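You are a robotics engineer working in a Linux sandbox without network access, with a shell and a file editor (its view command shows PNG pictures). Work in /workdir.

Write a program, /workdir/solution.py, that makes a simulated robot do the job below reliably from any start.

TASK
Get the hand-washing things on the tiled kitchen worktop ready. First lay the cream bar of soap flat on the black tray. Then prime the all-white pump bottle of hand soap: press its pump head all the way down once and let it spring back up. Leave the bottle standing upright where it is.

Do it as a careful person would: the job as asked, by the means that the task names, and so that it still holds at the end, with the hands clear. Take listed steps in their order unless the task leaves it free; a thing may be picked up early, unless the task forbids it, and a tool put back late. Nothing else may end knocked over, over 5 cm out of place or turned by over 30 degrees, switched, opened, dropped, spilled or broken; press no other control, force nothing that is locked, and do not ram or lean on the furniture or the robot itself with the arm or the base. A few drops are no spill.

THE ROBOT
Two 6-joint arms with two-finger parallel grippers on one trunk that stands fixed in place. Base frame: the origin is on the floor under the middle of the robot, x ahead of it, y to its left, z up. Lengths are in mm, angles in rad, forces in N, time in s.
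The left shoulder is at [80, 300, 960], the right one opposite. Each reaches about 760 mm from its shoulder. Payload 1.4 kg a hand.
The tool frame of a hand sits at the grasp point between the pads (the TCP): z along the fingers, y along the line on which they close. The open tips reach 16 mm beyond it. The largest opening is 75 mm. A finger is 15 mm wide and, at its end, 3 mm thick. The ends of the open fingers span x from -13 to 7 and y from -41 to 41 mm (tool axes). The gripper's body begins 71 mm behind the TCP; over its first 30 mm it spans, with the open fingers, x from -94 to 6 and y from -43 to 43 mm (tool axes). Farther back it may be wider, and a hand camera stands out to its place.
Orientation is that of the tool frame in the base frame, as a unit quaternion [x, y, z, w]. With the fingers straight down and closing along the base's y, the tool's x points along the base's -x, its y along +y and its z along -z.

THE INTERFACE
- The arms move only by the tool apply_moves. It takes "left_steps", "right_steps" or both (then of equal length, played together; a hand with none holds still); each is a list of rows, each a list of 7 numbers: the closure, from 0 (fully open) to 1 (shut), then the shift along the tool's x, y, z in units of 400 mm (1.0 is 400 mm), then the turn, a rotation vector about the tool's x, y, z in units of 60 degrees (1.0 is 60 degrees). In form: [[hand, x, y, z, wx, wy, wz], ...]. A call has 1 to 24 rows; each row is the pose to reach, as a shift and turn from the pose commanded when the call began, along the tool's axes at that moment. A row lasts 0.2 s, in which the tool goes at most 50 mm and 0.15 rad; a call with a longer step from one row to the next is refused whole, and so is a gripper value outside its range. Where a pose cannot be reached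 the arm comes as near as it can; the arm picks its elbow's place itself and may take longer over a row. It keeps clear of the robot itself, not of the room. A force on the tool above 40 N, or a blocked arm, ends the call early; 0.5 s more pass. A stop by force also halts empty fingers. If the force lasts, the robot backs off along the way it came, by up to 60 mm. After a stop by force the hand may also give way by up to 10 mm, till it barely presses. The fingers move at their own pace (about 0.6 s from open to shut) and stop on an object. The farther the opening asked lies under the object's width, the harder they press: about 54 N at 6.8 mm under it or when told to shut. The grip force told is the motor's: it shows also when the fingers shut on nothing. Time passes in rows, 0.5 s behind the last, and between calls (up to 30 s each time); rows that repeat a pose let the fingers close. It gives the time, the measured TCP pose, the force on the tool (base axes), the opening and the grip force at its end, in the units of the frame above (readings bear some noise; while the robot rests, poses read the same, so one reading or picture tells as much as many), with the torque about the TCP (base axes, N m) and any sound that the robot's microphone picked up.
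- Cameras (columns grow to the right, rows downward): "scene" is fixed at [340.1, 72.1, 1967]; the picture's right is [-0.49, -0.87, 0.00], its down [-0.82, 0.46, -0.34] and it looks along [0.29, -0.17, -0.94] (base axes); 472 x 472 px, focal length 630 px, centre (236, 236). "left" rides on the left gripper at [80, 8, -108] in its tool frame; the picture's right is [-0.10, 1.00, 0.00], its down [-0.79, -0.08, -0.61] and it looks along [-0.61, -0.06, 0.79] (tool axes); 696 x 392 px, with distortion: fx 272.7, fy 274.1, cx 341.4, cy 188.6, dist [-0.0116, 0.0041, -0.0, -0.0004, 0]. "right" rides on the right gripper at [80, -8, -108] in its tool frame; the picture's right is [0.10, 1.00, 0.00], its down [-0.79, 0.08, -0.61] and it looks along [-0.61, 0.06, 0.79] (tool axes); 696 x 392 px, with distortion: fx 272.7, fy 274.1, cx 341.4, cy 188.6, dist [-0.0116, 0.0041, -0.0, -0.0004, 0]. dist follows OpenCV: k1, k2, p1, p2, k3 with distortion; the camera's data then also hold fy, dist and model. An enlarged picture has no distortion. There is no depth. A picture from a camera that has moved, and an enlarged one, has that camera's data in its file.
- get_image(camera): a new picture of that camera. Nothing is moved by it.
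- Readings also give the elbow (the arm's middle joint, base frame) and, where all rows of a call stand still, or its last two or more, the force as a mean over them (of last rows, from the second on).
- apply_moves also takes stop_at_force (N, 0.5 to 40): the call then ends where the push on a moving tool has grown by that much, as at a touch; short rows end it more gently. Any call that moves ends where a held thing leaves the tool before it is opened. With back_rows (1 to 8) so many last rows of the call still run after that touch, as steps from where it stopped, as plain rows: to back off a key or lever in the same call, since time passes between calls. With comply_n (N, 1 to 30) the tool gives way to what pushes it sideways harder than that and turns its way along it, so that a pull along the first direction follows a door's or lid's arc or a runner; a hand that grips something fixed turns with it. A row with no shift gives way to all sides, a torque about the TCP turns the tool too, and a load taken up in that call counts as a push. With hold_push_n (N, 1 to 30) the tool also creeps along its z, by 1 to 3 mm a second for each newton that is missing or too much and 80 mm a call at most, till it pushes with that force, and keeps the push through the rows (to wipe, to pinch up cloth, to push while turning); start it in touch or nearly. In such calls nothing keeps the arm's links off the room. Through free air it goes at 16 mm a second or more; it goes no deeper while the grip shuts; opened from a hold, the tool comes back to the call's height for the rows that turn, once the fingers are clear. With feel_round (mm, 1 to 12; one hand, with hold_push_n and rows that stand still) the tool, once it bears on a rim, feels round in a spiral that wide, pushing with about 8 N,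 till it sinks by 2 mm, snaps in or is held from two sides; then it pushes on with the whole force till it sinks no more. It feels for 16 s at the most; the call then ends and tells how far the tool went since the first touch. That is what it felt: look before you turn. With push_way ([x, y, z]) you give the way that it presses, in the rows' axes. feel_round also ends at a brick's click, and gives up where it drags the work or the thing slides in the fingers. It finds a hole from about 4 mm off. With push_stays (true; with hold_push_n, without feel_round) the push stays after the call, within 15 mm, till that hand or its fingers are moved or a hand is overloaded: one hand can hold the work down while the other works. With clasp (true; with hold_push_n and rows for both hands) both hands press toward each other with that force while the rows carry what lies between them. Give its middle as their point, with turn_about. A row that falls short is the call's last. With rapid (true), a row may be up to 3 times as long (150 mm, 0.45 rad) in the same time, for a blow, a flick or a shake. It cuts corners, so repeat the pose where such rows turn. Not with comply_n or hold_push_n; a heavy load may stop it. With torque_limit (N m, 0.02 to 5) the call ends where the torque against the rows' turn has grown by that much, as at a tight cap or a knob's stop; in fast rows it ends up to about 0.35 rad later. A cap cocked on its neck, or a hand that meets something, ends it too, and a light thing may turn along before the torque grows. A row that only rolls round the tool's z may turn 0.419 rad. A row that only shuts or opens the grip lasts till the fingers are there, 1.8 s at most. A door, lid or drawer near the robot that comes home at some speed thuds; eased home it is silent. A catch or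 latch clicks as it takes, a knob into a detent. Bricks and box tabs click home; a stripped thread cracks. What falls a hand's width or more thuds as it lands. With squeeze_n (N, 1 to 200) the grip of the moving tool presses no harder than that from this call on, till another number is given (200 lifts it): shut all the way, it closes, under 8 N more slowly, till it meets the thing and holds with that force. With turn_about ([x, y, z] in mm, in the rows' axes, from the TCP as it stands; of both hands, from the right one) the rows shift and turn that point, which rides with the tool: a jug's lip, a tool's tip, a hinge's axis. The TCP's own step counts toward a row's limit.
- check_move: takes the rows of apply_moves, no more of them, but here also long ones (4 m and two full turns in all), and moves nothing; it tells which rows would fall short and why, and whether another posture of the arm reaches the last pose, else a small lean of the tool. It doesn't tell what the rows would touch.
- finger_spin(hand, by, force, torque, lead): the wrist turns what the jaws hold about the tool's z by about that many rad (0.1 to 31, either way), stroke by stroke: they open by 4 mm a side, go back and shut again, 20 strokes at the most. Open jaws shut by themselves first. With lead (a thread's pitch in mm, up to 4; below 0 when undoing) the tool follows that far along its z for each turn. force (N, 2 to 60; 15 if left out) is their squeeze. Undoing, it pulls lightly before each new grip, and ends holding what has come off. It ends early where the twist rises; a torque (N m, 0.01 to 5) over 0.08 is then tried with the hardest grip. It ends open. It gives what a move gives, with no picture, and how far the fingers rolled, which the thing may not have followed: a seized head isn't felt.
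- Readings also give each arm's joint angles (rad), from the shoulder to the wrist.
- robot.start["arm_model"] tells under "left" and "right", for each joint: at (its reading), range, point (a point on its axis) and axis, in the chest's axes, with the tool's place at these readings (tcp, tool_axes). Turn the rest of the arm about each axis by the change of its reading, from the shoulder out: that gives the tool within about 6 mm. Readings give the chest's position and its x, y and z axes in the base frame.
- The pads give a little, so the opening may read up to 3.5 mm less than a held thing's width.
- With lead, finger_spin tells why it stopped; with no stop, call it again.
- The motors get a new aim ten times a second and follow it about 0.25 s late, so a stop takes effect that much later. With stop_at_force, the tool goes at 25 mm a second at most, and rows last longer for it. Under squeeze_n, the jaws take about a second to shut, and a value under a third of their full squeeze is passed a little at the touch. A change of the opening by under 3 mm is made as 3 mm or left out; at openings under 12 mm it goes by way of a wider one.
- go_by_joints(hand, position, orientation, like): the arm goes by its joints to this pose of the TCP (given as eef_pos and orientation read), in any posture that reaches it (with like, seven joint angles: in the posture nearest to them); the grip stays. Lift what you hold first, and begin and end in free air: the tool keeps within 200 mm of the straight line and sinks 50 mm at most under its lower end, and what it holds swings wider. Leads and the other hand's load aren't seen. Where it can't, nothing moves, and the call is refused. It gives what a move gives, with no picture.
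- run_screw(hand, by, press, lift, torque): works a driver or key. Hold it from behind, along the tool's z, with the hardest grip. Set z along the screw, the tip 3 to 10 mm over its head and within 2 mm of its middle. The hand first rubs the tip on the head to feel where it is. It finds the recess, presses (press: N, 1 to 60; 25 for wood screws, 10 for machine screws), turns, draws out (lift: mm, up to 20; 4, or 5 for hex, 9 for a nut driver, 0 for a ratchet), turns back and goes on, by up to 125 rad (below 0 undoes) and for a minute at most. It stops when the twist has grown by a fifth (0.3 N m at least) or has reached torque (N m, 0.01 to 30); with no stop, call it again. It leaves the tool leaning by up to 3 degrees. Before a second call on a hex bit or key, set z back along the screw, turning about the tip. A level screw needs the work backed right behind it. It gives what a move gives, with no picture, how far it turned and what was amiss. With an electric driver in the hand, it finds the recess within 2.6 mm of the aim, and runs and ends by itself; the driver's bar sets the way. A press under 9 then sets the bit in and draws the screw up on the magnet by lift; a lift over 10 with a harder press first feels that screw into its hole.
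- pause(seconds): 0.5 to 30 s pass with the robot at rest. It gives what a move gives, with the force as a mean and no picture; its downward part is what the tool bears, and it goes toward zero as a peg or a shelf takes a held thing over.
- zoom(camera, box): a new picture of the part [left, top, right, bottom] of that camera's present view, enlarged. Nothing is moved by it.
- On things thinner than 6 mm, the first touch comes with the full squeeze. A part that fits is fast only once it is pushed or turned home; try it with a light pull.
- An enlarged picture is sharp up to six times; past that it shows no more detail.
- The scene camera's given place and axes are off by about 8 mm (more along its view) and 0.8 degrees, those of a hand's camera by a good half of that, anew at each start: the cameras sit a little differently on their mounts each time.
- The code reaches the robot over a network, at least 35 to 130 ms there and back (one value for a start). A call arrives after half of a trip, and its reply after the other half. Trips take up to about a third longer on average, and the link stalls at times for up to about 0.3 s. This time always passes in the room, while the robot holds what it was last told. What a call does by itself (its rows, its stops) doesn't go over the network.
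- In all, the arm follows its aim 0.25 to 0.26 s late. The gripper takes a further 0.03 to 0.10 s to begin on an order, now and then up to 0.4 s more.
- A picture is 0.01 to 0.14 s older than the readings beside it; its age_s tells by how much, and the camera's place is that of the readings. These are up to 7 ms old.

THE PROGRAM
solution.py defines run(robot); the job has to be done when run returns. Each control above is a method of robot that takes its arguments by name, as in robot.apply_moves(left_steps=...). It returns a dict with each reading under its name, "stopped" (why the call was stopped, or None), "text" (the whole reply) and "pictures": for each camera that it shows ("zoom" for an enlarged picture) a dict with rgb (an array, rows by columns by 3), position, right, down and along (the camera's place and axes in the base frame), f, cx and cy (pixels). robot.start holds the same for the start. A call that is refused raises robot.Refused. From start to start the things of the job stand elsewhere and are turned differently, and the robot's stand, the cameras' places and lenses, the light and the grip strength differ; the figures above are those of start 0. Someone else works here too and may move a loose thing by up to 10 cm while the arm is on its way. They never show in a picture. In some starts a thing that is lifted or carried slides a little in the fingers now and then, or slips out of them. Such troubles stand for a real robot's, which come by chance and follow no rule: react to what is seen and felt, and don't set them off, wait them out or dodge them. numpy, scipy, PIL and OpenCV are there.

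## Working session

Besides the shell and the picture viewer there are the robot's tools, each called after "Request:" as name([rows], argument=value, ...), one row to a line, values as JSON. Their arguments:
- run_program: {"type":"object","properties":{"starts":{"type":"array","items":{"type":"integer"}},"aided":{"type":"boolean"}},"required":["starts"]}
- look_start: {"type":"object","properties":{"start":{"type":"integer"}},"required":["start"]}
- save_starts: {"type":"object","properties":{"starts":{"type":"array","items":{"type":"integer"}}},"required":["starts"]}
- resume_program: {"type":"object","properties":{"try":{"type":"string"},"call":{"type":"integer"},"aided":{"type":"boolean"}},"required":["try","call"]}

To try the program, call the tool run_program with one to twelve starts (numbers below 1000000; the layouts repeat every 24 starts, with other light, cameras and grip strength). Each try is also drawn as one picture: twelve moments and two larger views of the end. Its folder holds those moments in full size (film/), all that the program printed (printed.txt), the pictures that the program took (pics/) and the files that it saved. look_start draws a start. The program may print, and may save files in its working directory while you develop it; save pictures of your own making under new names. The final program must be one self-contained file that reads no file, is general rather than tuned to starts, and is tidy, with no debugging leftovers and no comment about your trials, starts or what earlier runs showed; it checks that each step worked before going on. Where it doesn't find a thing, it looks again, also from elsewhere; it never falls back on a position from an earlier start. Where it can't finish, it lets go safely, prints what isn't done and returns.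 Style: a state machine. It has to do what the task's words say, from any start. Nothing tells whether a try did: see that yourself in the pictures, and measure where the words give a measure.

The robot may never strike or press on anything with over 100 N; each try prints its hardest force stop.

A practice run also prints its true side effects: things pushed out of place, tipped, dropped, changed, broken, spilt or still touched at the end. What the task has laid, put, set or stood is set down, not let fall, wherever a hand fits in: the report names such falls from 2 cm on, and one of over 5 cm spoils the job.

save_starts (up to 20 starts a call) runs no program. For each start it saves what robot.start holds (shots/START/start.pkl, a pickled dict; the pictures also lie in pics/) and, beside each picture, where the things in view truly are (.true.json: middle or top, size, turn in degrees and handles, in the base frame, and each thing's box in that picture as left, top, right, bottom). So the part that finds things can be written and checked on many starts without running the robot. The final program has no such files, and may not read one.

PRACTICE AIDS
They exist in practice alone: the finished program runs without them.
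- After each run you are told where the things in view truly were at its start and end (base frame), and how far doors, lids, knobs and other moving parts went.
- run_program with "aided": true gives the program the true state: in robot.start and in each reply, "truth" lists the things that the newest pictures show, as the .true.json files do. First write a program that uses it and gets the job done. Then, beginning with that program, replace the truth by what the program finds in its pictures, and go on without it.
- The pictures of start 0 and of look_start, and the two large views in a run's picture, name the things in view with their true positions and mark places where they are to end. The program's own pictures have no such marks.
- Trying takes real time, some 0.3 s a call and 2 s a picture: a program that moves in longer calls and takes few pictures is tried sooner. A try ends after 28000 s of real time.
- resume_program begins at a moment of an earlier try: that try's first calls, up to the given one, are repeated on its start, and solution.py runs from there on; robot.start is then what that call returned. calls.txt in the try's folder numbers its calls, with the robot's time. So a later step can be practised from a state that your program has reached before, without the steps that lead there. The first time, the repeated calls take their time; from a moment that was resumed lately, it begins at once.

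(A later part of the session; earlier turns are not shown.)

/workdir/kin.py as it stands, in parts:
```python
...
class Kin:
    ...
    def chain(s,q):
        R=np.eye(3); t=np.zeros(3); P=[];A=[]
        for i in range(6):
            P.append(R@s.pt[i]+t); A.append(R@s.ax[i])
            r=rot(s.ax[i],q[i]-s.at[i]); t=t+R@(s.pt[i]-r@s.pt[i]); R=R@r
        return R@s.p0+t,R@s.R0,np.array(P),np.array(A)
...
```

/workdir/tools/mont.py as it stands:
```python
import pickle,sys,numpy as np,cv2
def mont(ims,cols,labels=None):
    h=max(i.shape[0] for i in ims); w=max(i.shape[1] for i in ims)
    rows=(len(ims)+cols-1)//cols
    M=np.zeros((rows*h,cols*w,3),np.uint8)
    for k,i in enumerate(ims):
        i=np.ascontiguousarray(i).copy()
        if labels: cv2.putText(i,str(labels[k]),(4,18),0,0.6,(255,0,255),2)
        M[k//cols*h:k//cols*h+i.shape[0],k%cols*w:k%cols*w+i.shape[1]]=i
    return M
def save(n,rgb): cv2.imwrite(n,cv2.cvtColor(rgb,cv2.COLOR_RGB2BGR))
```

View /workdir/view/a.png

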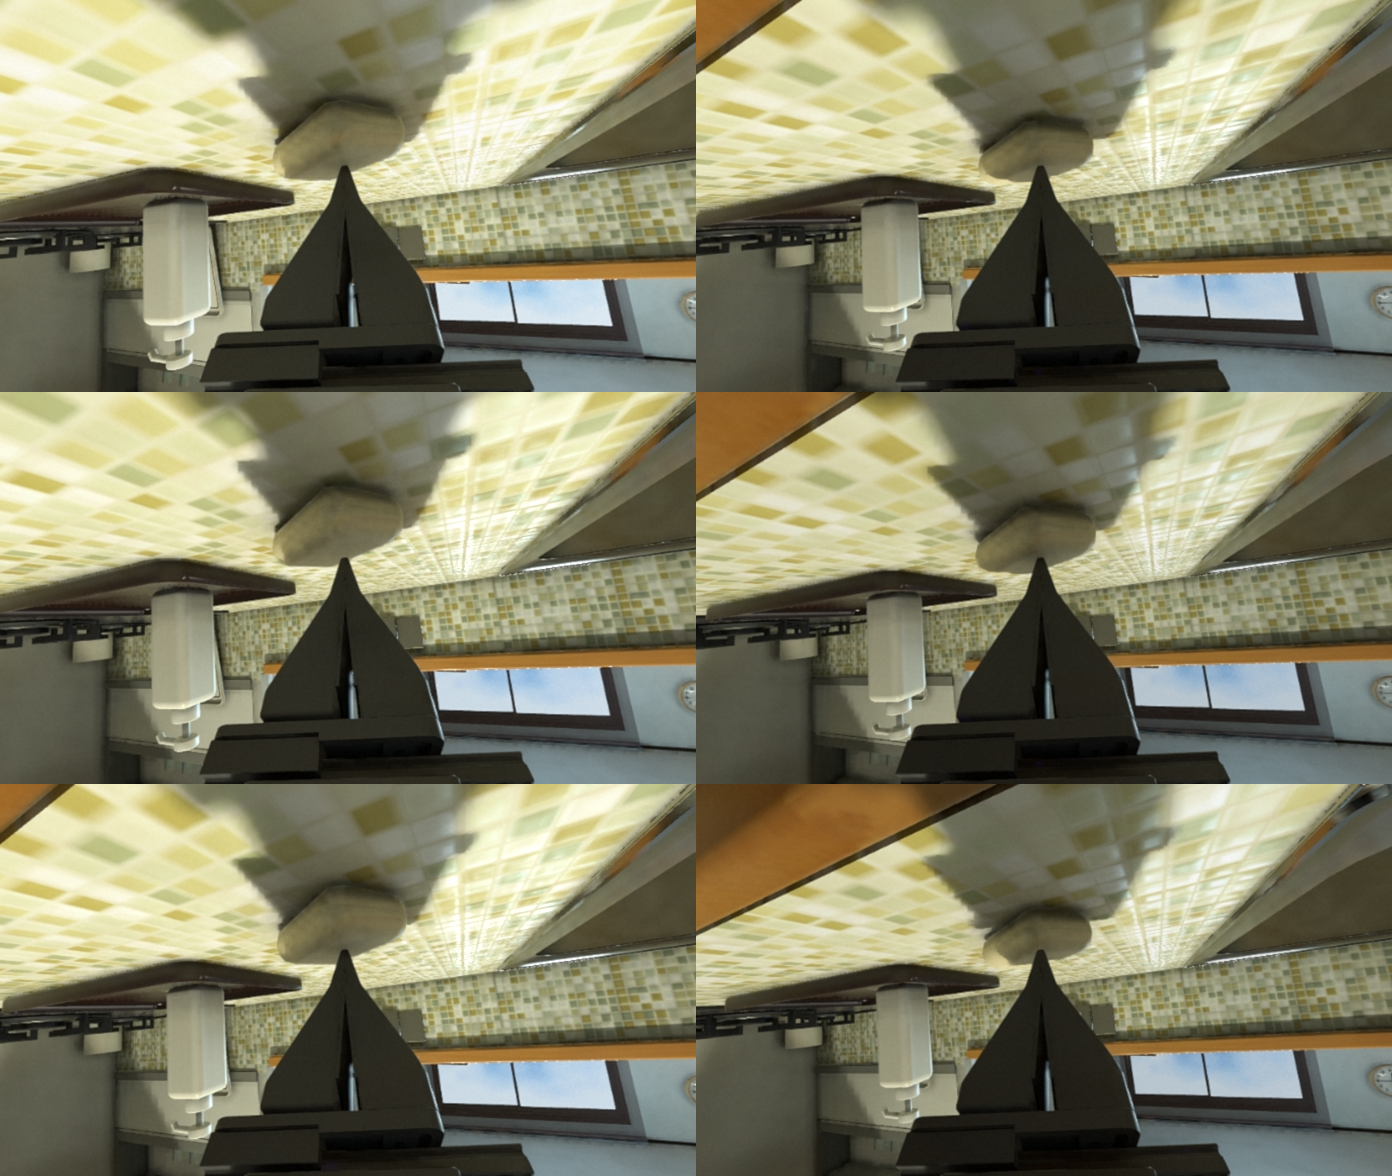

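```bash
cd /workdir && for r in 008 009 010 011; do echo "=== $r"; cat runs/${r}_start0/solution.py | tail -n +4; cut -c1-330 runs/${r}_start0/trace.txt 2>/dev/null | head -60; done
```

```text
=== 008
def run(robot):
    x=X(robot); h='right'
    pump=np.array([727.8,-136.7,1057])+[20,-15,-24]
    x.shift(h,[0,0,100],cl=1)
    az=azim(h,pump); R=pose(az,72); u=np.array([np.cos(np.radians(az)),np.sin(np.radians(az)),0])
    x.go(h,pump-u*150+[0,0,50],R)
    x.move(h,pump-u*12+[0,0,45],R)
    x.move(h,pump-u*12+[0,0,20],R); x.img(h)
    for k in range(22):
        r=x.shift(h,[0,0,-8],hold=2); x.img(h); say('   pump',truth(x.last,'hand soap pump')['now'],truth(x.last,'hand soap bottle')['tilt'],r[h+'_torque'],r[h+'_joint angles'])
        if r['stopped'] or r[h+'_force'][2]>33: break
    x.shift(h,[0,0,8*k+40],step=12); x.img(h)
    x.move(h,pump-u*12+[0,0,35],R);x.move(h,pump-u*12+[0,0,15],R); x.img(h)
    for k in range(5):
        r=x.shift(h,[0,0,0],hold=9,hold_push_n=22,push_way=(x.pose(h)[1].T@[0,0,-1]).tolist()); x.img(h); say('   pump',truth(x.last,'hand soap pump')['now'],truth(x.last,'hand soap bottle')['tilt'],r[h+'_torque'],r[h+'_joint angles']); say([l for l in r['text'].split('\n') if not l.startswith(('left_','right_','chest'))])
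    x.shift(h,[0,0,120],step=12); x.img(h)
    x.save()
move None 1.4 [398.1, -302.2, 982.3] tilt 0.4 F [-3.9, 0.3, -3.4]  op 0.0 []
go None 2.6 [603.5, -184.4, 1081.3] tilt 71.9 F [7.4, 1.7, 2.0]  op 0.0 []
move None 4.2 [732.1, -153.4, 1078.4] tilt 71.7 F [-7.2, -2.2, -3.4]  op 0.0 []
move None 5.0 [736.4, -153.6, 1069.1] tilt 74.1 F [7.2, 1.8, 3.0]  op 0.0 []
move None 6.2 [734.5, -154.3, 1053.8] tilt 72.8 F [-3.7, -0.3, 0.3] [-0.99, -0.06, 0.89] op 0.0 []
   pump -0.0 0 [-0.09, 0.03, 0.02] [0.213, 0.885, 0.0, 0.766, 0.22, 1.574, 0.003]
move None 7.4 [735.1, -153.9, 1049.1] tilt 73.2 F [0.8, 0.4, 1.7] [2.12, 0.42, 2.55] op 0.0 []
   pump -0.0 0 [-0.05, 0.04, -0.02] [0.215, 0.88, 0.0, 0.801, 0.183, 1.574, 0.003]
move None 8.7 [735.9, -153.0, 1043.0] tilt 73.5 F [-0.9, -0.3, 2.8] [1.58, 0.21, 2.25] op 0.0 []
   pump -0.0 0 [-0.04, 0.03, -0.01] [0.215, 0.874, 0.0, 0.841, 0.143, 1.574, 0.003]
move None 9.9 [737.5, -152.9, 1042.0] tilt 74.8 F [0.7, 0.4, 2.0] [2.55, 0.67, 2.82] op 0.0 []
   pump -0.0 0 [-0.02, 0.03, 0.03] [0.215, 0.867, 0.0, 0.876, 0.091, 1.574, 0.003]
move None 11.1 [739.1, -152.8, 1040.5] tilt 76.2 F [3.1, 0.6, 2.2] [4.79, 1.01, 3.56] op 0.0 []
   pump 0.3 0 [-0.03, 0.02, -0.02] [0.215, 0.86, 0.0, 0.916, 0.037, 1.574, 0.003]
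move None 12.3 [740.8, -152.8, 1039.4] tilt 77.4 F [2.4, 1.0, 3.3] [3.52, 0.76, 3.74] op 0.0 []
   pump 0.7 0 [-0.03, -0.02, -0.01] [0.213, 0.855, 0.0, 0.948, -0.012, 1.574, 0.003]
move None 13.6 [741.9, -153.2, 1038.4] tilt 78.2 F [0.9, 0.2, 3.4] [0.3, 0.16, 3.78] op 0.0 []
   pump 1.1 0 [-0.07, 0.02, -0.04] [0.213, 0.853, 0.0, 0.969, -0.044, 1.574, 0.003]
move None 14.8 [742.6, -152.9, 1037.1] tilt 79.4 F [2.0, 1.1, 3.8] [2.67, 0.75, 4.88] op 0.0 []
   pump 1.5 0 [-0.04, 0.01, 0.01] [0.213, 0.85, 0.0, 1.002, -0.094, 1.574, 0.003]
move None 16.0 [743.8, -152.5, 1035.6] tilt 80.9 F [3.5, 1.5, 4.3] [5.06, 1.1, 5.28] op 0.0 []
   pump 2.2 0 [-0.06, -0.04, -0.04] [0.213, 0.845, 0.0, 1.038, -0.154, 1.574, 0.003]
move stopped in row 3 (right hand): the arm was blocked (hand on something outside); the commanded pose is now the measured one 17.8 [745.9, -152.4, 1040.8] tilt 83.2 F [1.5, -0.5, -0.1] [2.36, 0.81, 5.0] op 0.0 []
   pump -0.0 0 [0.02, -0.12, -0.03] [0.213, 0.843, 0.0, 1.058, -0.211, 1.576, 0.003]
move stopped in row 10 (right hand): the arm was blocked; the commanded pose is now the measured one 20.9 [746.0, -152.6, 1112.3] tilt 78.5 F [5.9, 1.4, -0.3]  op 0.0 ['right hand out of reach, approached as far as the arm canrow 10 (row 10: the arm is stretched; short by 10.0 mm and 0.0 rad)']
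move None 21.9 [736.4, -153.3, 1099.0] tilt 76.0 F [-13.3, -3.0, -5.8]  op 0.0 []
move None 22.9 [732.8, -153.8, 1059.6] tilt 73.4 F [-13.7, -3.3, -4.1]  op 0.0 []
move None 25.5 [736.3, -153.4, 1014.0] tilt 75.1 F [-0.5, -0.4, 4.1] [-1.41, -0.28, 2.69] op 0.0 []
   pump -0.0 2 [0.02, 0.02, -0.05] [0.213, 0.853, 0.0, 1.019, -0.045, 1.569, 0.002]
['clock: 25.5', "right joints allow a turn about the tool's z of: [1.92, -1.92]", 'stops so far: 2']
move stopped in row 10 (right hand): the arm was blocked (hand on something outside); the commanded pose is now the measured one 28.6 [746.3, -151.0, 1014.1] tilt 85.4 F [1.6, 0.0, -0.2] [-0.14, 0.0, 6.74] op 0.0 []
   pump -0.0 5 [0.03, -0.11, -0.01] [0.213, 0.86, 0.0, 1.168, -0.377, 1.571, 0.003]
['clock: 28.6', "right joints allow a turn about the tool's z of: [1.92, -1.92]", 'stops so far: 3', 'stopped in row 10 (right hand): the arm was blocked (hand on something outside); the commanded pose is now the measured one']
move stopped in row 10 (right hand): the arm was blocked (hand on something outside); the commanded pose is now the measured one 31.8 [750.7, -150.8, 1011.1] tilt 93.0 F [0.9, 0.1, -0.1] [0.17, 0.19, 4.72] op 0.0 []
   pump -0.0 5 [-0.02, -0.09, -0.04] [0.213, 0.895, 0.0, 1.248, -0.627, 1.573, 0.003]
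['clock: 31.8', "right joints allow a turn about the tool's z of: [1.92, -1.92]", 'stops so far: 4', 'stopped in row 10 (right hand): the arm was blocked (hand on something outside); the commanded pose is now the measured one']
move stopped in row 10 (right hand): the arm was blocked (hand on something outside); the commanded pose is now the measured one 34.9 [753.4, -150.0, 1010.2] tilt 101.2 F [1.7, 1.1, -0.5] [-0.48, -0.19, 4.47] op 0.0 []
   pump -0.0 5 [-0.02, -0.05, 0.01] [0.213, 0.958, 0.0, 1.283, -0.866, 1.573, 0.003]
['clock: 34.9', "right joints allow a turn about the tool's z of: [1.92, -1.92]", 'stops so far: 5', 'stopped in row 10 (right hand): the arm was blocked (hand on something outside); the commanded pose is now the measured one']
move stopped in row 10 (right hand): the arm was blocked (hand on something outside); the commanded pose is now the measured one 38.0 [751.7, -149.5, 1009.1] tilt 109.6 F [1.1, 0.6, -0.9] [-2.49, -0.29, 4.48] op 0.0 []
   pump -0.0 4 [0.05, -0.12, -0.03] [0.215, 1.037, 0.0, 1.288, -1.096, 1.569, 0.003]
['clock: 38.0', "right joints allow a turn about the tool's z of: [1.92, -1.92]", 'stops so far: 6', 'stopped in row 10 (right hand): the arm was blocked (hand on something outside); the commanded pose is now the measured one']
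move None 40.7 [755.4, -147.8, 1112.9] tilt 108.0 F [-4.6, -1.9, -2.9]  op 0.0 []
=== 009
def run(robot):
    x=X(robot); h='right'
    pump=np.array([727.8,-136.7,1057])+[20,-15,-24]
    x.shift(h,[0,0,100],cl=1)
    az=azim(h,pump); R=pose(az,82); u=np.array([np.cos(np.radians(az)),np.sin(np.radians(az)),0])
    x.go(h,pump-u*150+[0,0,50],R)
    x.move(h,pump-u*4+[0,0,45],R)
    x.move(h,pump-u*4+[0,0,25],R,step=5,hold=2)
    x.move(h,pump-u*4+[0,0,5],R,step=5,hold=2); x.img(h)
    F=list(np.linspace(0,18,13)[1:])+[18]*3+list(np.linspace(18,0,9)[1:])
    r=x.up('press',robot.apply_moves(right_steps=pressrows(x,h,F,drop=np.minimum(13,np.array(F)))),h); say(extra(r)); x.img(h)
    x.shift(h,[0,0,40],step=12); x.img(h); x.zoomat(pump,120)
    x.save()
move None 1.4 [398.1, -302.6, 982.2] tilt 0.5 F [-4.1, 0.4, -3.2]  op 0.0 []
go None 2.7 [603.0, -183.4, 1081.4] tilt 81.6 F [6.5, 1.0, 1.4]  op 0.0 []
move None 4.3 [739.8, -152.9, 1084.7] tilt 82.3 F [-8.7, -2.4, -2.8]  op 0.0 []
move None 6.5 [744.9, -153.0, 1062.8] tilt 82.7 F [-0.1, 0.6, 1.1] [-1.24, 0.11, 1.42] op 0.0 []
move None 8.4 [745.2, -152.7, 1039.5] tilt 82.2 F [0.6, 0.5, 2.0] [1.91, 0.38, 2.38] op 0.0 []
press None 13.8 [747.7, -151.9, 1038.6] tilt 83.5 F [3.8, 0.9, -1.4]  op 0.0 []
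[]
move None 15.2 [747.5, -151.8, 1055.1] tilt 80.4 F [-0.9, -0.4, -2.7]  op 0.0 []
=== 010
def run(robot):
    x=X(robot); h='right'
    pump=np.array([727.8,-136.7,1057])+[20,-15,-24]
    x.shift(h,[0,0,100],cl=1)
    az=azim(h,pump); R=pose(az,82); u=np.array([np.cos(np.radians(az)),np.sin(np.radians(az)),0])
    x.go(h,pump-u*150+[0,0,50],R)
    x.move(h,pump-u*4+[0,0,45],R)
    def seat():
        x.go(h,pump-u*4+[0,0,35],R)
        x.move(h,pump-u*4+[0,0,5],R,step=5,hold=2)
    def rep(r):
        say(extra(r)); x.img(h); say('   pump',truth(x.last,'hand soap pump')['now'],truth(x.last,'hand soap bottle'))
    F=list(np.linspace(0,18,13)[1:])+[18]*6
    seat(); rep(x.up('T1',robot.apply_moves(right_steps=pressrows(x,h,F,drop=np.minimum(13,np.array(F)))),h))
    seat(); rep(x.up('T2',robot.apply_moves(right_steps=pressrows(x,h,F,drop=np.minimum(13,np.array(F))),stop_at_force=12),h))
    F=list(np.linspace(0,18,21)[1:])
    seat(); rep(x.up('T4',robot.apply_moves(right_steps=pressrows(x,h,F,drop=np.minimum(13,np.array(F)))),h))
    seat(); row=pressrows(x,h,[14],drop=[13])[0]; p0,R0=x.pose(h)
    try: rep(x.go(h,p0+R0@np.array(row[1:4])*400,R0@Rot.from_rotvec(np.array(row[4:])*np.pi/3).as_matrix()))
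    except robot.Refused as e: say(e)
    rep(x.up('pause',robot.pause(seconds=1),h))
    x.save()
move None 1.4 [398.1, -302.6, 982.2] tilt 0.5 F [-4.1, 0.4, -3.2]  op 0.0 []
go None 2.7 [603.0, -183.4, 1081.4] tilt 81.6 F [6.5, 1.0, 1.4]  op 0.0 []
move None 4.3 [739.8, -152.9, 1084.7] tilt 82.3 F [-8.7, -2.4, -2.8]  op 0.0 []
go None 5.1 [742.7, -153.9, 1074.3] tilt 82.1 F [1.8, 0.6, 2.3]  op 0.0 []
move None 7.7 [743.8, -152.9, 1042.4] tilt 82.6 F [0.6, -0.4, 1.4] [0.95, 0.04, 1.81] op 0.0 []
T1 stopped in row 18 (right hand): the arm was blocked (hand on something outside); the commanded pose is now the measured one 12.3 [748.8, -151.1, 1041.8] tilt 86.5 F [-10.5, -2.7, 0.7] [-2.63, -1.02, 18.04] op 0.0 []
['stopped in row 18 (right hand): the arm was blocked (hand on something outside); the commanded pose is now the measured one']
   pump 1.0 {'name': 'hand soap bottle', 'centre': [732.0, -154.0, 957.0], 'size': [50.0, 50.0, 144.0], 'yaw': -4.0, 'tilt': 0, 'foot_top_z': [885.0, 1029.0]}
go None 13.3 [745.3, -153.1, 1046.0] tilt 79.9 F [-4.7, -0.8, -4.6]  op 0.0 []
move None 14.7 [743.6, -152.0, 1053.2] tilt 83.5 F [6.8, 2.0, 1.4] [9.04, 1.79, 1.12] op 0.0 []
T2 stopped in row 8 (right hand): the force on the tool changed by as much as was asked; the commanded pose now lies on the row's line, as far along as the tool got 22.4 [742.8, -152.7, 1037.4] tilt 82.8 F [-0.5, 0.6, 1.4]  op 0.0 []
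["stopped in row 8 (right hand): the force on the tool changed by as much as was asked; the commanded pose now lies on the row's line, as far along as the tool got"]
   pump 0.6 {'name': 'hand soap bottle', 'centre': [732.0, -154.0, 957.0], 'size': [50.0, 50.0, 144.0], 'yaw': -4.0, 'tilt': 0, 'foot_top_z': [885.0, 1029.0]}
go None 23.3 [745.7, -153.1, 1062.7] tilt 81.8 F [11.7, 2.5, 1.8]  op 0.0 []
move None 25.3 [743.3, -152.8, 1044.2] tilt 82.0 F [2.4, -0.1, 1.6] [3.29, 0.82, 1.58] op 0.0 []
T4 stopped in row 20 (right hand): the arm was blocked (hand on something outside); the commanded pose is now the measured one 30.7 [746.6, -152.1, 1043.3] tilt 85.4 F [-3.7, -1.6, 0.7]  op 0.0 []
['stopped in row 20 (right hand): the arm was blocked (hand on something outside); the commanded pose is now the measured one']
   pump -0.0 {'name': 'hand soap bottle', 'centre': [732.0, -154.0, 957.0], 'size': [50.0, 50.0, 144.0], 'yaw': -4.0, 'tilt': 0, 'foot_top_z': [885.0, 1029.0]}
go None 31.6 [744.7, -152.2, 1051.6] tilt 80.3 F [-6.5, -1.5, -3.6]  op 0.0 []
move None 33.2 [744.7, -152.0, 1047.3] tilt 82.8 F [6.2, 1.2, 1.0] [8.36, 1.41, 0.99] op 0.0 []
go None 34.1 [740.3, -152.8, 1023.8] tilt 80.1 F [0.5, 0.2, 12.6]  op 0.0 []
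[]
   pump 9.2 {'name': 'hand soap bottle', 'centre': [732.0, -154.0, 957.0], 'size': [50.0, 50.0, 144.0], 'yaw': -4.0, 'tilt': 0, 'foot_top_z': [885.0, 1029.0]}
pause None 35.7 [741.5, -152.9, 1022.8] tilt 80.4 F [-3.4, -1.4, 13.7] [-3.89, -0.82, 13.2] op 0.0 []
[]
   pump 9.4 {'name': 'hand soap bottle', 'centre': [733.0, -153.0, 957.0], 'size': [50.0, 50.0, 144.0], 'yaw': -4.0, 'tilt': 0, 'foot_top_z': [885.0, 1029.0]}
=== 011
def run(robot):
    x=X(robot); h='right'
    pump=np.array([727.8,-136.7,1057])+[20,-15,-24]
    x.shift(h,[0,0,100],cl=1)
    az=azim(h,pump); R=pose(az,82); u=np.array([np.cos(np.radians(az)),np.sin(np.radians(az)),0])
    x.go(h,pump-u*150+[0,0,50],R)
    x.move(h,pump-u*4+[0,0,45],R)
    def seat():
        x.move(h,pump-u*4+[0,0,45],R,step=10,hold=2)
        x.move(h,pump-u*4+[0,0,25],R,step=10,hold=2)
        x.move(h,pump-u*4+[0,0,3],R,step=5,hold=2)
    def rep(r):
        say(extra(r)); x.img(h); say('   pump',truth(x.last,'hand soap pump')['now'],truth(x.last,'hand soap bottle')['tilt'])
    F=list(np.linspace(0,18,13)[1:])+[18]*6
    seat(); way=(x.pose(h)[1].T@[0,0,-1]).tolist()
    rep(x.up('T1',robot.apply_moves(right_steps=pressrows(x,h,F,drop=np.minimum(13,np.array(F))),hold_push_n=18,push_way=way,push_stays=True),h))
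    rep(x.up('pause',robot.pause(seconds=1),h))
    seat()
    rep(x.up('T2',robot.apply_moves(right_steps=[[1,0,0,0,0,0,0]]*15,hold_push_n=18,push_way=way,push_stays=True),h))
    rep(x.up('pause',robot.pause(seconds=2),h))
    F=list(np.linspace(0,30,19)[1:])
    seat(); rows=pressrows(x,h,F,drop=np.minimum(13,np.array(F)))
    back=[[1,*(np.array(rows[-1][1:4])-np.array(way)*k*10/400).tolist(),*rows[-1][4:]] for k in(1,2,3)]
    rep(x.up('T3',robot.apply_moves(right_steps=rows+back,stop_at_force=25,back_rows=3),h))
    seat(); x.shift(h,[0,0,50]); x.shift(h,-u*120); x.zoomat([729,-190,885],100)
    x.save()
move None 1.4 [398.1, -302.2, 982.3] tilt 0.4 F [-3.9, 0.3, -3.4]  op 0.0 []
go None 2.8 [602.9, -183.1, 1080.3] tilt 81.7 F [7.7, 1.2, 0.3]  op 0.0 []
move None 4.3 [739.9, -152.7, 1083.8] tilt 81.8 F [-6.5, -1.8, -2.2]  op 0.0 []
move None 5.5 [743.0, -152.7, 1083.4] tilt 82.7 F [0.2, 0.6, 1.2] [0.79, 0.4, 2.24] op 0.0 []
move None 7.0 [745.1, -153.4, 1061.0] tilt 82.5 F [-0.4, 0.4, 1.9] [0.74, 0.32, 2.35] op 0.0 []
move None 9.2 [745.1, -152.4, 1038.5] tilt 82.3 F [-0.8, -0.9, 1.7] [-0.85, -0.19, 2.03] op 0.0 []
T1 stopped in row 14 (right hand): the arm was blocked (hand on something outside); the commanded pose is now the measured one 12.5 [746.7, -152.1, 1031.1] tilt 92.1 F [-17.9, -3.0, 0.4] [-5.19, -1.28, 20.49] op 0.0 []
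['stopped in row 14 (right hand): the arm was blocked (hand on something outside); the commanded pose is now the measured one']
   pump 1.7 4
pause None 14.2 [754.0, -151.0, 1035.4] tilt 91.9 F [0.7, 0.4, 0.3] [-0.1, 0.19, 0.29] op 0.0 []
[]
   pump 1.6 5
move None 16.2 [743.8, -152.8, 1044.9] tilt 75.6 F [-0.2, 0.0, -0.3] [-4.57, -0.94, -2.22] op 0.0 []
move None 17.5 [743.0, -153.0, 1044.1] tilt 80.1 F [0.3, 0.4, -2.6] [3.06, 0.82, -1.54] op 0.0 []
move None 18.9 [745.5, -151.8, 1050.0] tilt 83.6 F [5.3, 1.6, 1.5] [7.62, 1.75, 1.71] op 0.0 []
T2 stopped in row 15 (right hand): the arm was blocked (hand on something outside); the commanded pose is now the measured one 23.0 [752.4, -151.5, 1040.6] tilt 93.7 F [1.3, -0.3, -0.3] [0.78, 0.12, 4.39] op 0.0 []
['stopped in row 15 (right hand): the arm was blocked (hand on something outside); the commanded pose is now the measured one']
   pump -0.0 0
pause None 25.6 [752.3, -151.4, 1040.0] tilt 93.6 F [1.2, 0.3, -0.1] [0.8, 0.19, -0.3] op 0.0 []
[]
   pump -0.0 0
move None 27.4 [748.2, -152.2, 1059.5] tilt 80.1 F [4.8, 0.8, -0.6] [0.31, 0.28, -1.48] op 0.0 []
move None 28.6 [742.6, -153.3, 1061.7] tilt 81.7 F [2.3, 0.7, 0.0] [6.23, 1.22, 0.3] op 0.0 []
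move None 30.7 [741.6, -152.7, 1048.7] tilt 83.0 F [2.0, -0.1, 1.4] [0.31, -0.24, 1.4] op 0.0 []
T3 stopped in row 15 (right hand): the arm was blocked (hand on something outside); the commanded pose is now the measured one 44.8 [740.7, -149.5, 1033.0] tilt 85.2 F [-12.0, -3.4, 1.1]  op 0.0 []
['stopped in row 15 (right hand): the arm was blocked (hand on something outside); the commanded pose is now the measured one']
   pump 0.0 4
move None 46.8 [735.5, -153.8, 1024.2] tilt 71.0 F [-3.3, -1.1, -1.5] [-7.89, -1.72, -3.57] op 0.0 []
move None 48.5 [751.3, -150.9, 1076.0] tilt 85.5 F [6.8, 0.9, 0.8] [8.24, 2.0, 1.19] op 0.0 []
move None 51.3 [744.4, -153.7, 1042.9] tilt 83.0 F [4.0, 2.0, 1.1] [4.75, 1.61, 0.6] op 0.0 []
move None 52.3 [743.9, -153.0, 1077.9] tilt 81.6 F [7.6, 1.9, 0.2]  op 0.0 []
move None 53.8 [622.9, -179.2, 1081.3] tilt 81.8 F [2.2, 0.8, -0.6]  op 0.0 []
```

```bash
cd /workdir && ls runs/009_start0/film runs/009_start0/pics && cat runs/009_start0/calls.txt | cut -c1-200; cat runs/009_start0/printed.txt | head
```

```text
runs/009_start0/film:
00_0s.png
01_0s.png
02_6s.png
03_6s.png
04_6s.png
05_6s.png
06_14s.png
07_14s.png
08_14s.png
09_14s.png
10_15s.png
11_15s.png

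runs/009_start0/pics:
000_left.json
000_left.png
000_right.json
000_right.png
000_scene.json
000_scene.png
007_right.json
007_right.png
010_right.json
010_right.png
012_right.json
012_right.png
013_zoom.json
013_zoom.png
1 1.4 s apply_moves
2 2.7 s go_by_joints
3 4.3 s apply_moves
4 6.5 s apply_moves
5 8.4 s apply_moves
6 8.5 s get_image
7 13.8 s apply_moves
8 13.8 s get_image
9 15.2 s apply_moves
10 15.3 s get_image
11 15.3 s zoom
```

View /workdir/runs/009_start0/film.png

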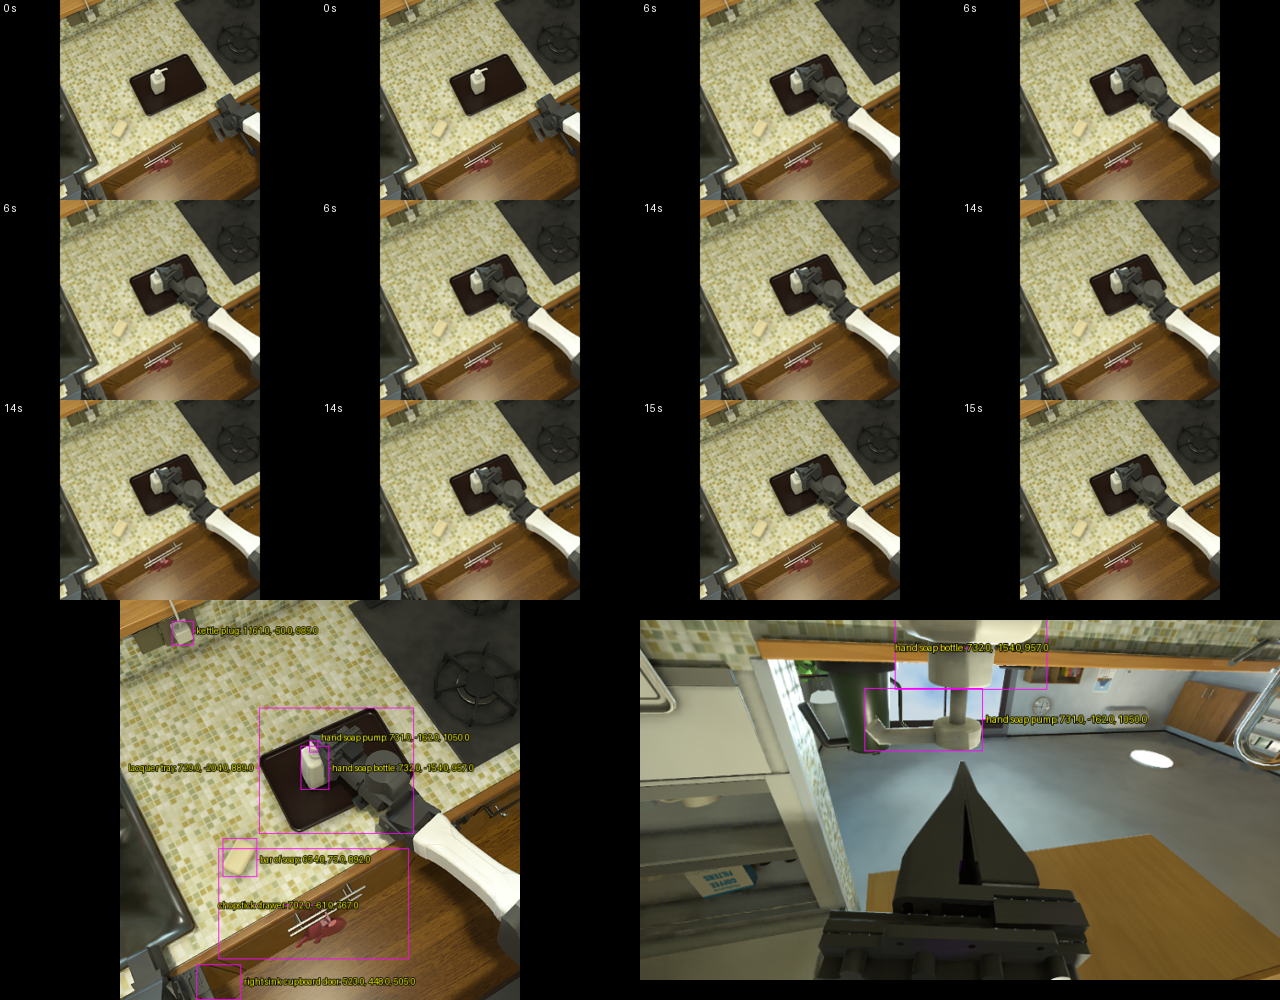

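```bash
cd /workdir && python3 - <<'E'
import pickle,numpy as np
from kin import *
np.set_printoptions(precision=3,suppress=True,linewidth=200)
for s in (0,8,21):
    st=pickle.load(open(f'shots/{s}/start.pkl','rb'))
    if s==0: print(list(st.keys())); print(st['arm_model']['right'])
    print(st['chest position'],st['chest axes'])
    for h in('left','right'):
        K=Kin(st,h); q=np.array([0,0,0,0,np.pi/2,0.])
        p,R,P,A=K.chain(q)
        if s==0 or h=='left': print(h,p,'\n',R,'\n',np.c_[P,A,K.lim])
E
```

```text
['stopped', 'text', 'clock', 'left_eef_pos', 'left_orientation', 'left_force', 'left_torque', 'left_opening', 'left_finger_force', 'left_joint angles', 'left_elbow', 'right_eef_pos', 'right_orientation', 'right_force', 'right_torque', 'right_opening', 'right_finger_force', 'right_joint angles', 'right_elbow', 'chest position', 'chest axes', 'pictures', 'arm_model']
{'at': [-0.00401, 0.46722, 0.0, 1.61007, 1.05767, 1.57376, -0.00663], 'range': [[-2.58309, 3.01942], [-1.53589, 2.05949], [0.0, 0.0], [0.03491, 3.05433], [-1.53589, 1.53589], [0.03491, 3.10669], [-2.05949, 2.05949]], 'point': [[60.0, -300.0, -40.9], [80.0, -300.1, 0.0], [80.0, -300.1, 0.0], [198.9, -300.5, 235.7], [442.3, -301.5, 169.3], [482.2, -301.7, 95.5], [443.0, -301.6, 60.0]], 'axis': [[0.0, 0.0, 1.0], [0.004, 1.0, 0.0], [0.0, 0.0, 0.0], [0.004, 1.0, 0.0], [0.004, 1.0, 0.0], [-1.0, 0.004, -0.0066], [0.0065, -0.0029, -1.0]], 'slides': [False, False, False, False, False, False, False], 'tcp': [399.8, -302.1, -71.3], 'tool_axes': [[-1.0, -0.0026, -0.0065], [-0.0025, 1.0, -0.0029], [0.0065, -0.0029, -1.0]]}
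[0.0, -0.0, 959.8] [[1.0, 0.0, 0.0], [0.0, 1.0, 0.0], [0.0, 0.0, 1.0]]
left [  63.968  300.049 1709.143] 
 [[ 1.  0. -0.]
 [-0.  1.  0.]
 [ 0. -0.  1.]] 
 [[  60.     300.     918.9      0.       0.      -1.      -2.583    3.019]
 [  80.001  299.933  959.8     -0.       1.       0.      -1.536    2.059]
 [  79.97   300.005 1223.839   -0.       1.      -0.       0.035    3.054]
 [  20.011  300.013 1468.874   -0.       1.      -0.      -1.536    1.536]
 [ -19.478  299.975 1542.795   -1.      -0.      -0.       0.035    3.107]
 [  20.023  299.965 1578.177    0.       0.      -1.      -2.059    2.059]]
right [  64.076 -299.956 1709.161] 
 [[ 1. -0.  0.]
 [ 0.  1.  0.]
 [-0. -0.  1.]] 
 [[  60.    -300.     918.9      0.       0.       1.      -2.583    3.019]
 [  80.    -300.02   959.8     -0.       1.       0.      -1.536    2.059]
 [  79.997 -299.944 1223.792   -0.       1.      -0.       0.035    3.054]
 [  19.983 -299.971 1468.847   -0.       1.      -0.      -1.536    1.536]
 [ -19.427 -300.012 1542.91     1.       0.      -0.       0.035    3.107]
 [  20.007 -299.964 1578.149    0.       0.       1.      -2.059    2.059]]
[0.1, -0.2, 959.9] [[1.0, 0.0, 0.0], [0.0, 1.0, 0.0], [0.0, 0.0, 1.0]]
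left [  64.12   299.779 1709.168] 
 [[ 1. -0.  0.]
 [ 0.  1.  0.]
 [-0. -0.  1.]] 
 [[  60.1    299.8    919.       0.       0.      -1.      -2.583    3.019]
 [  80.1    299.78   959.9     -0.       1.       0.      -1.536    2.059]
 [  80.106  299.743 1223.847   -0.       1.      -0.       0.035    3.054]
 [  20.052  299.781 1468.889   -0.       1.       0.      -1.536    1.536]
 [ -19.442  299.732 1542.899   -1.      -0.       0.       0.035    3.107]
 [  20.056  299.822 1578.189   -0.      -0.      -1.      -2.059    2.059]]
[0.2, 0.0, 960.0] [[1.0, 0.0, 0.0], [0.0, 1.0, 0.0], [0.0, 0.0, 1.0]]
left [  64.173  299.998 1709.392] 
 [[ 1.  0.  0.]
 [-0.  1. -0.]
 [-0.  0.  1.]] 
 [[  60.2    300.     919.1      0.       0.      -1.      -2.583    3.019]
 [  80.2    299.991  960.       0.       1.       0.      -1.536    2.059]
 [  80.165  299.936 1223.991    0.       1.      -0.       0.035    3.054]
 [  20.143  299.955 1469.055    0.       1.      -0.      -1.536    1.536]
 [ -19.273  300.04  1543.107   -1.       0.       0.       0.035    3.107]
 [  20.164  299.947 1578.356   -0.       0.      -1.      -2.059    2.059]]
```

```bash
cd /workdir && python3 -c "
import sys,pickle; sys.path[:0]=['tools']
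from mont import *
ims=[]
for s in (0,5):
    st=pickle.load(open(f'shots/{s}/start.pkl','rb'))
    ims+= [st['pictures']['left']['rgb'],st['pictures']['right']['rgb']]
save('view/a.png',mont(ims,2))
ims=[pickle.load(open(f'shots/{s}/start.pkl','rb'))['pictures']['scene']['rgb'] for s in range(24)]
save('view/m0.png',mont(ims[:12],4,list(range(12)))); save('view/m1.png',mont(ims[12:],4,list(range(12,24))))
"
```

```text
(no output)
```

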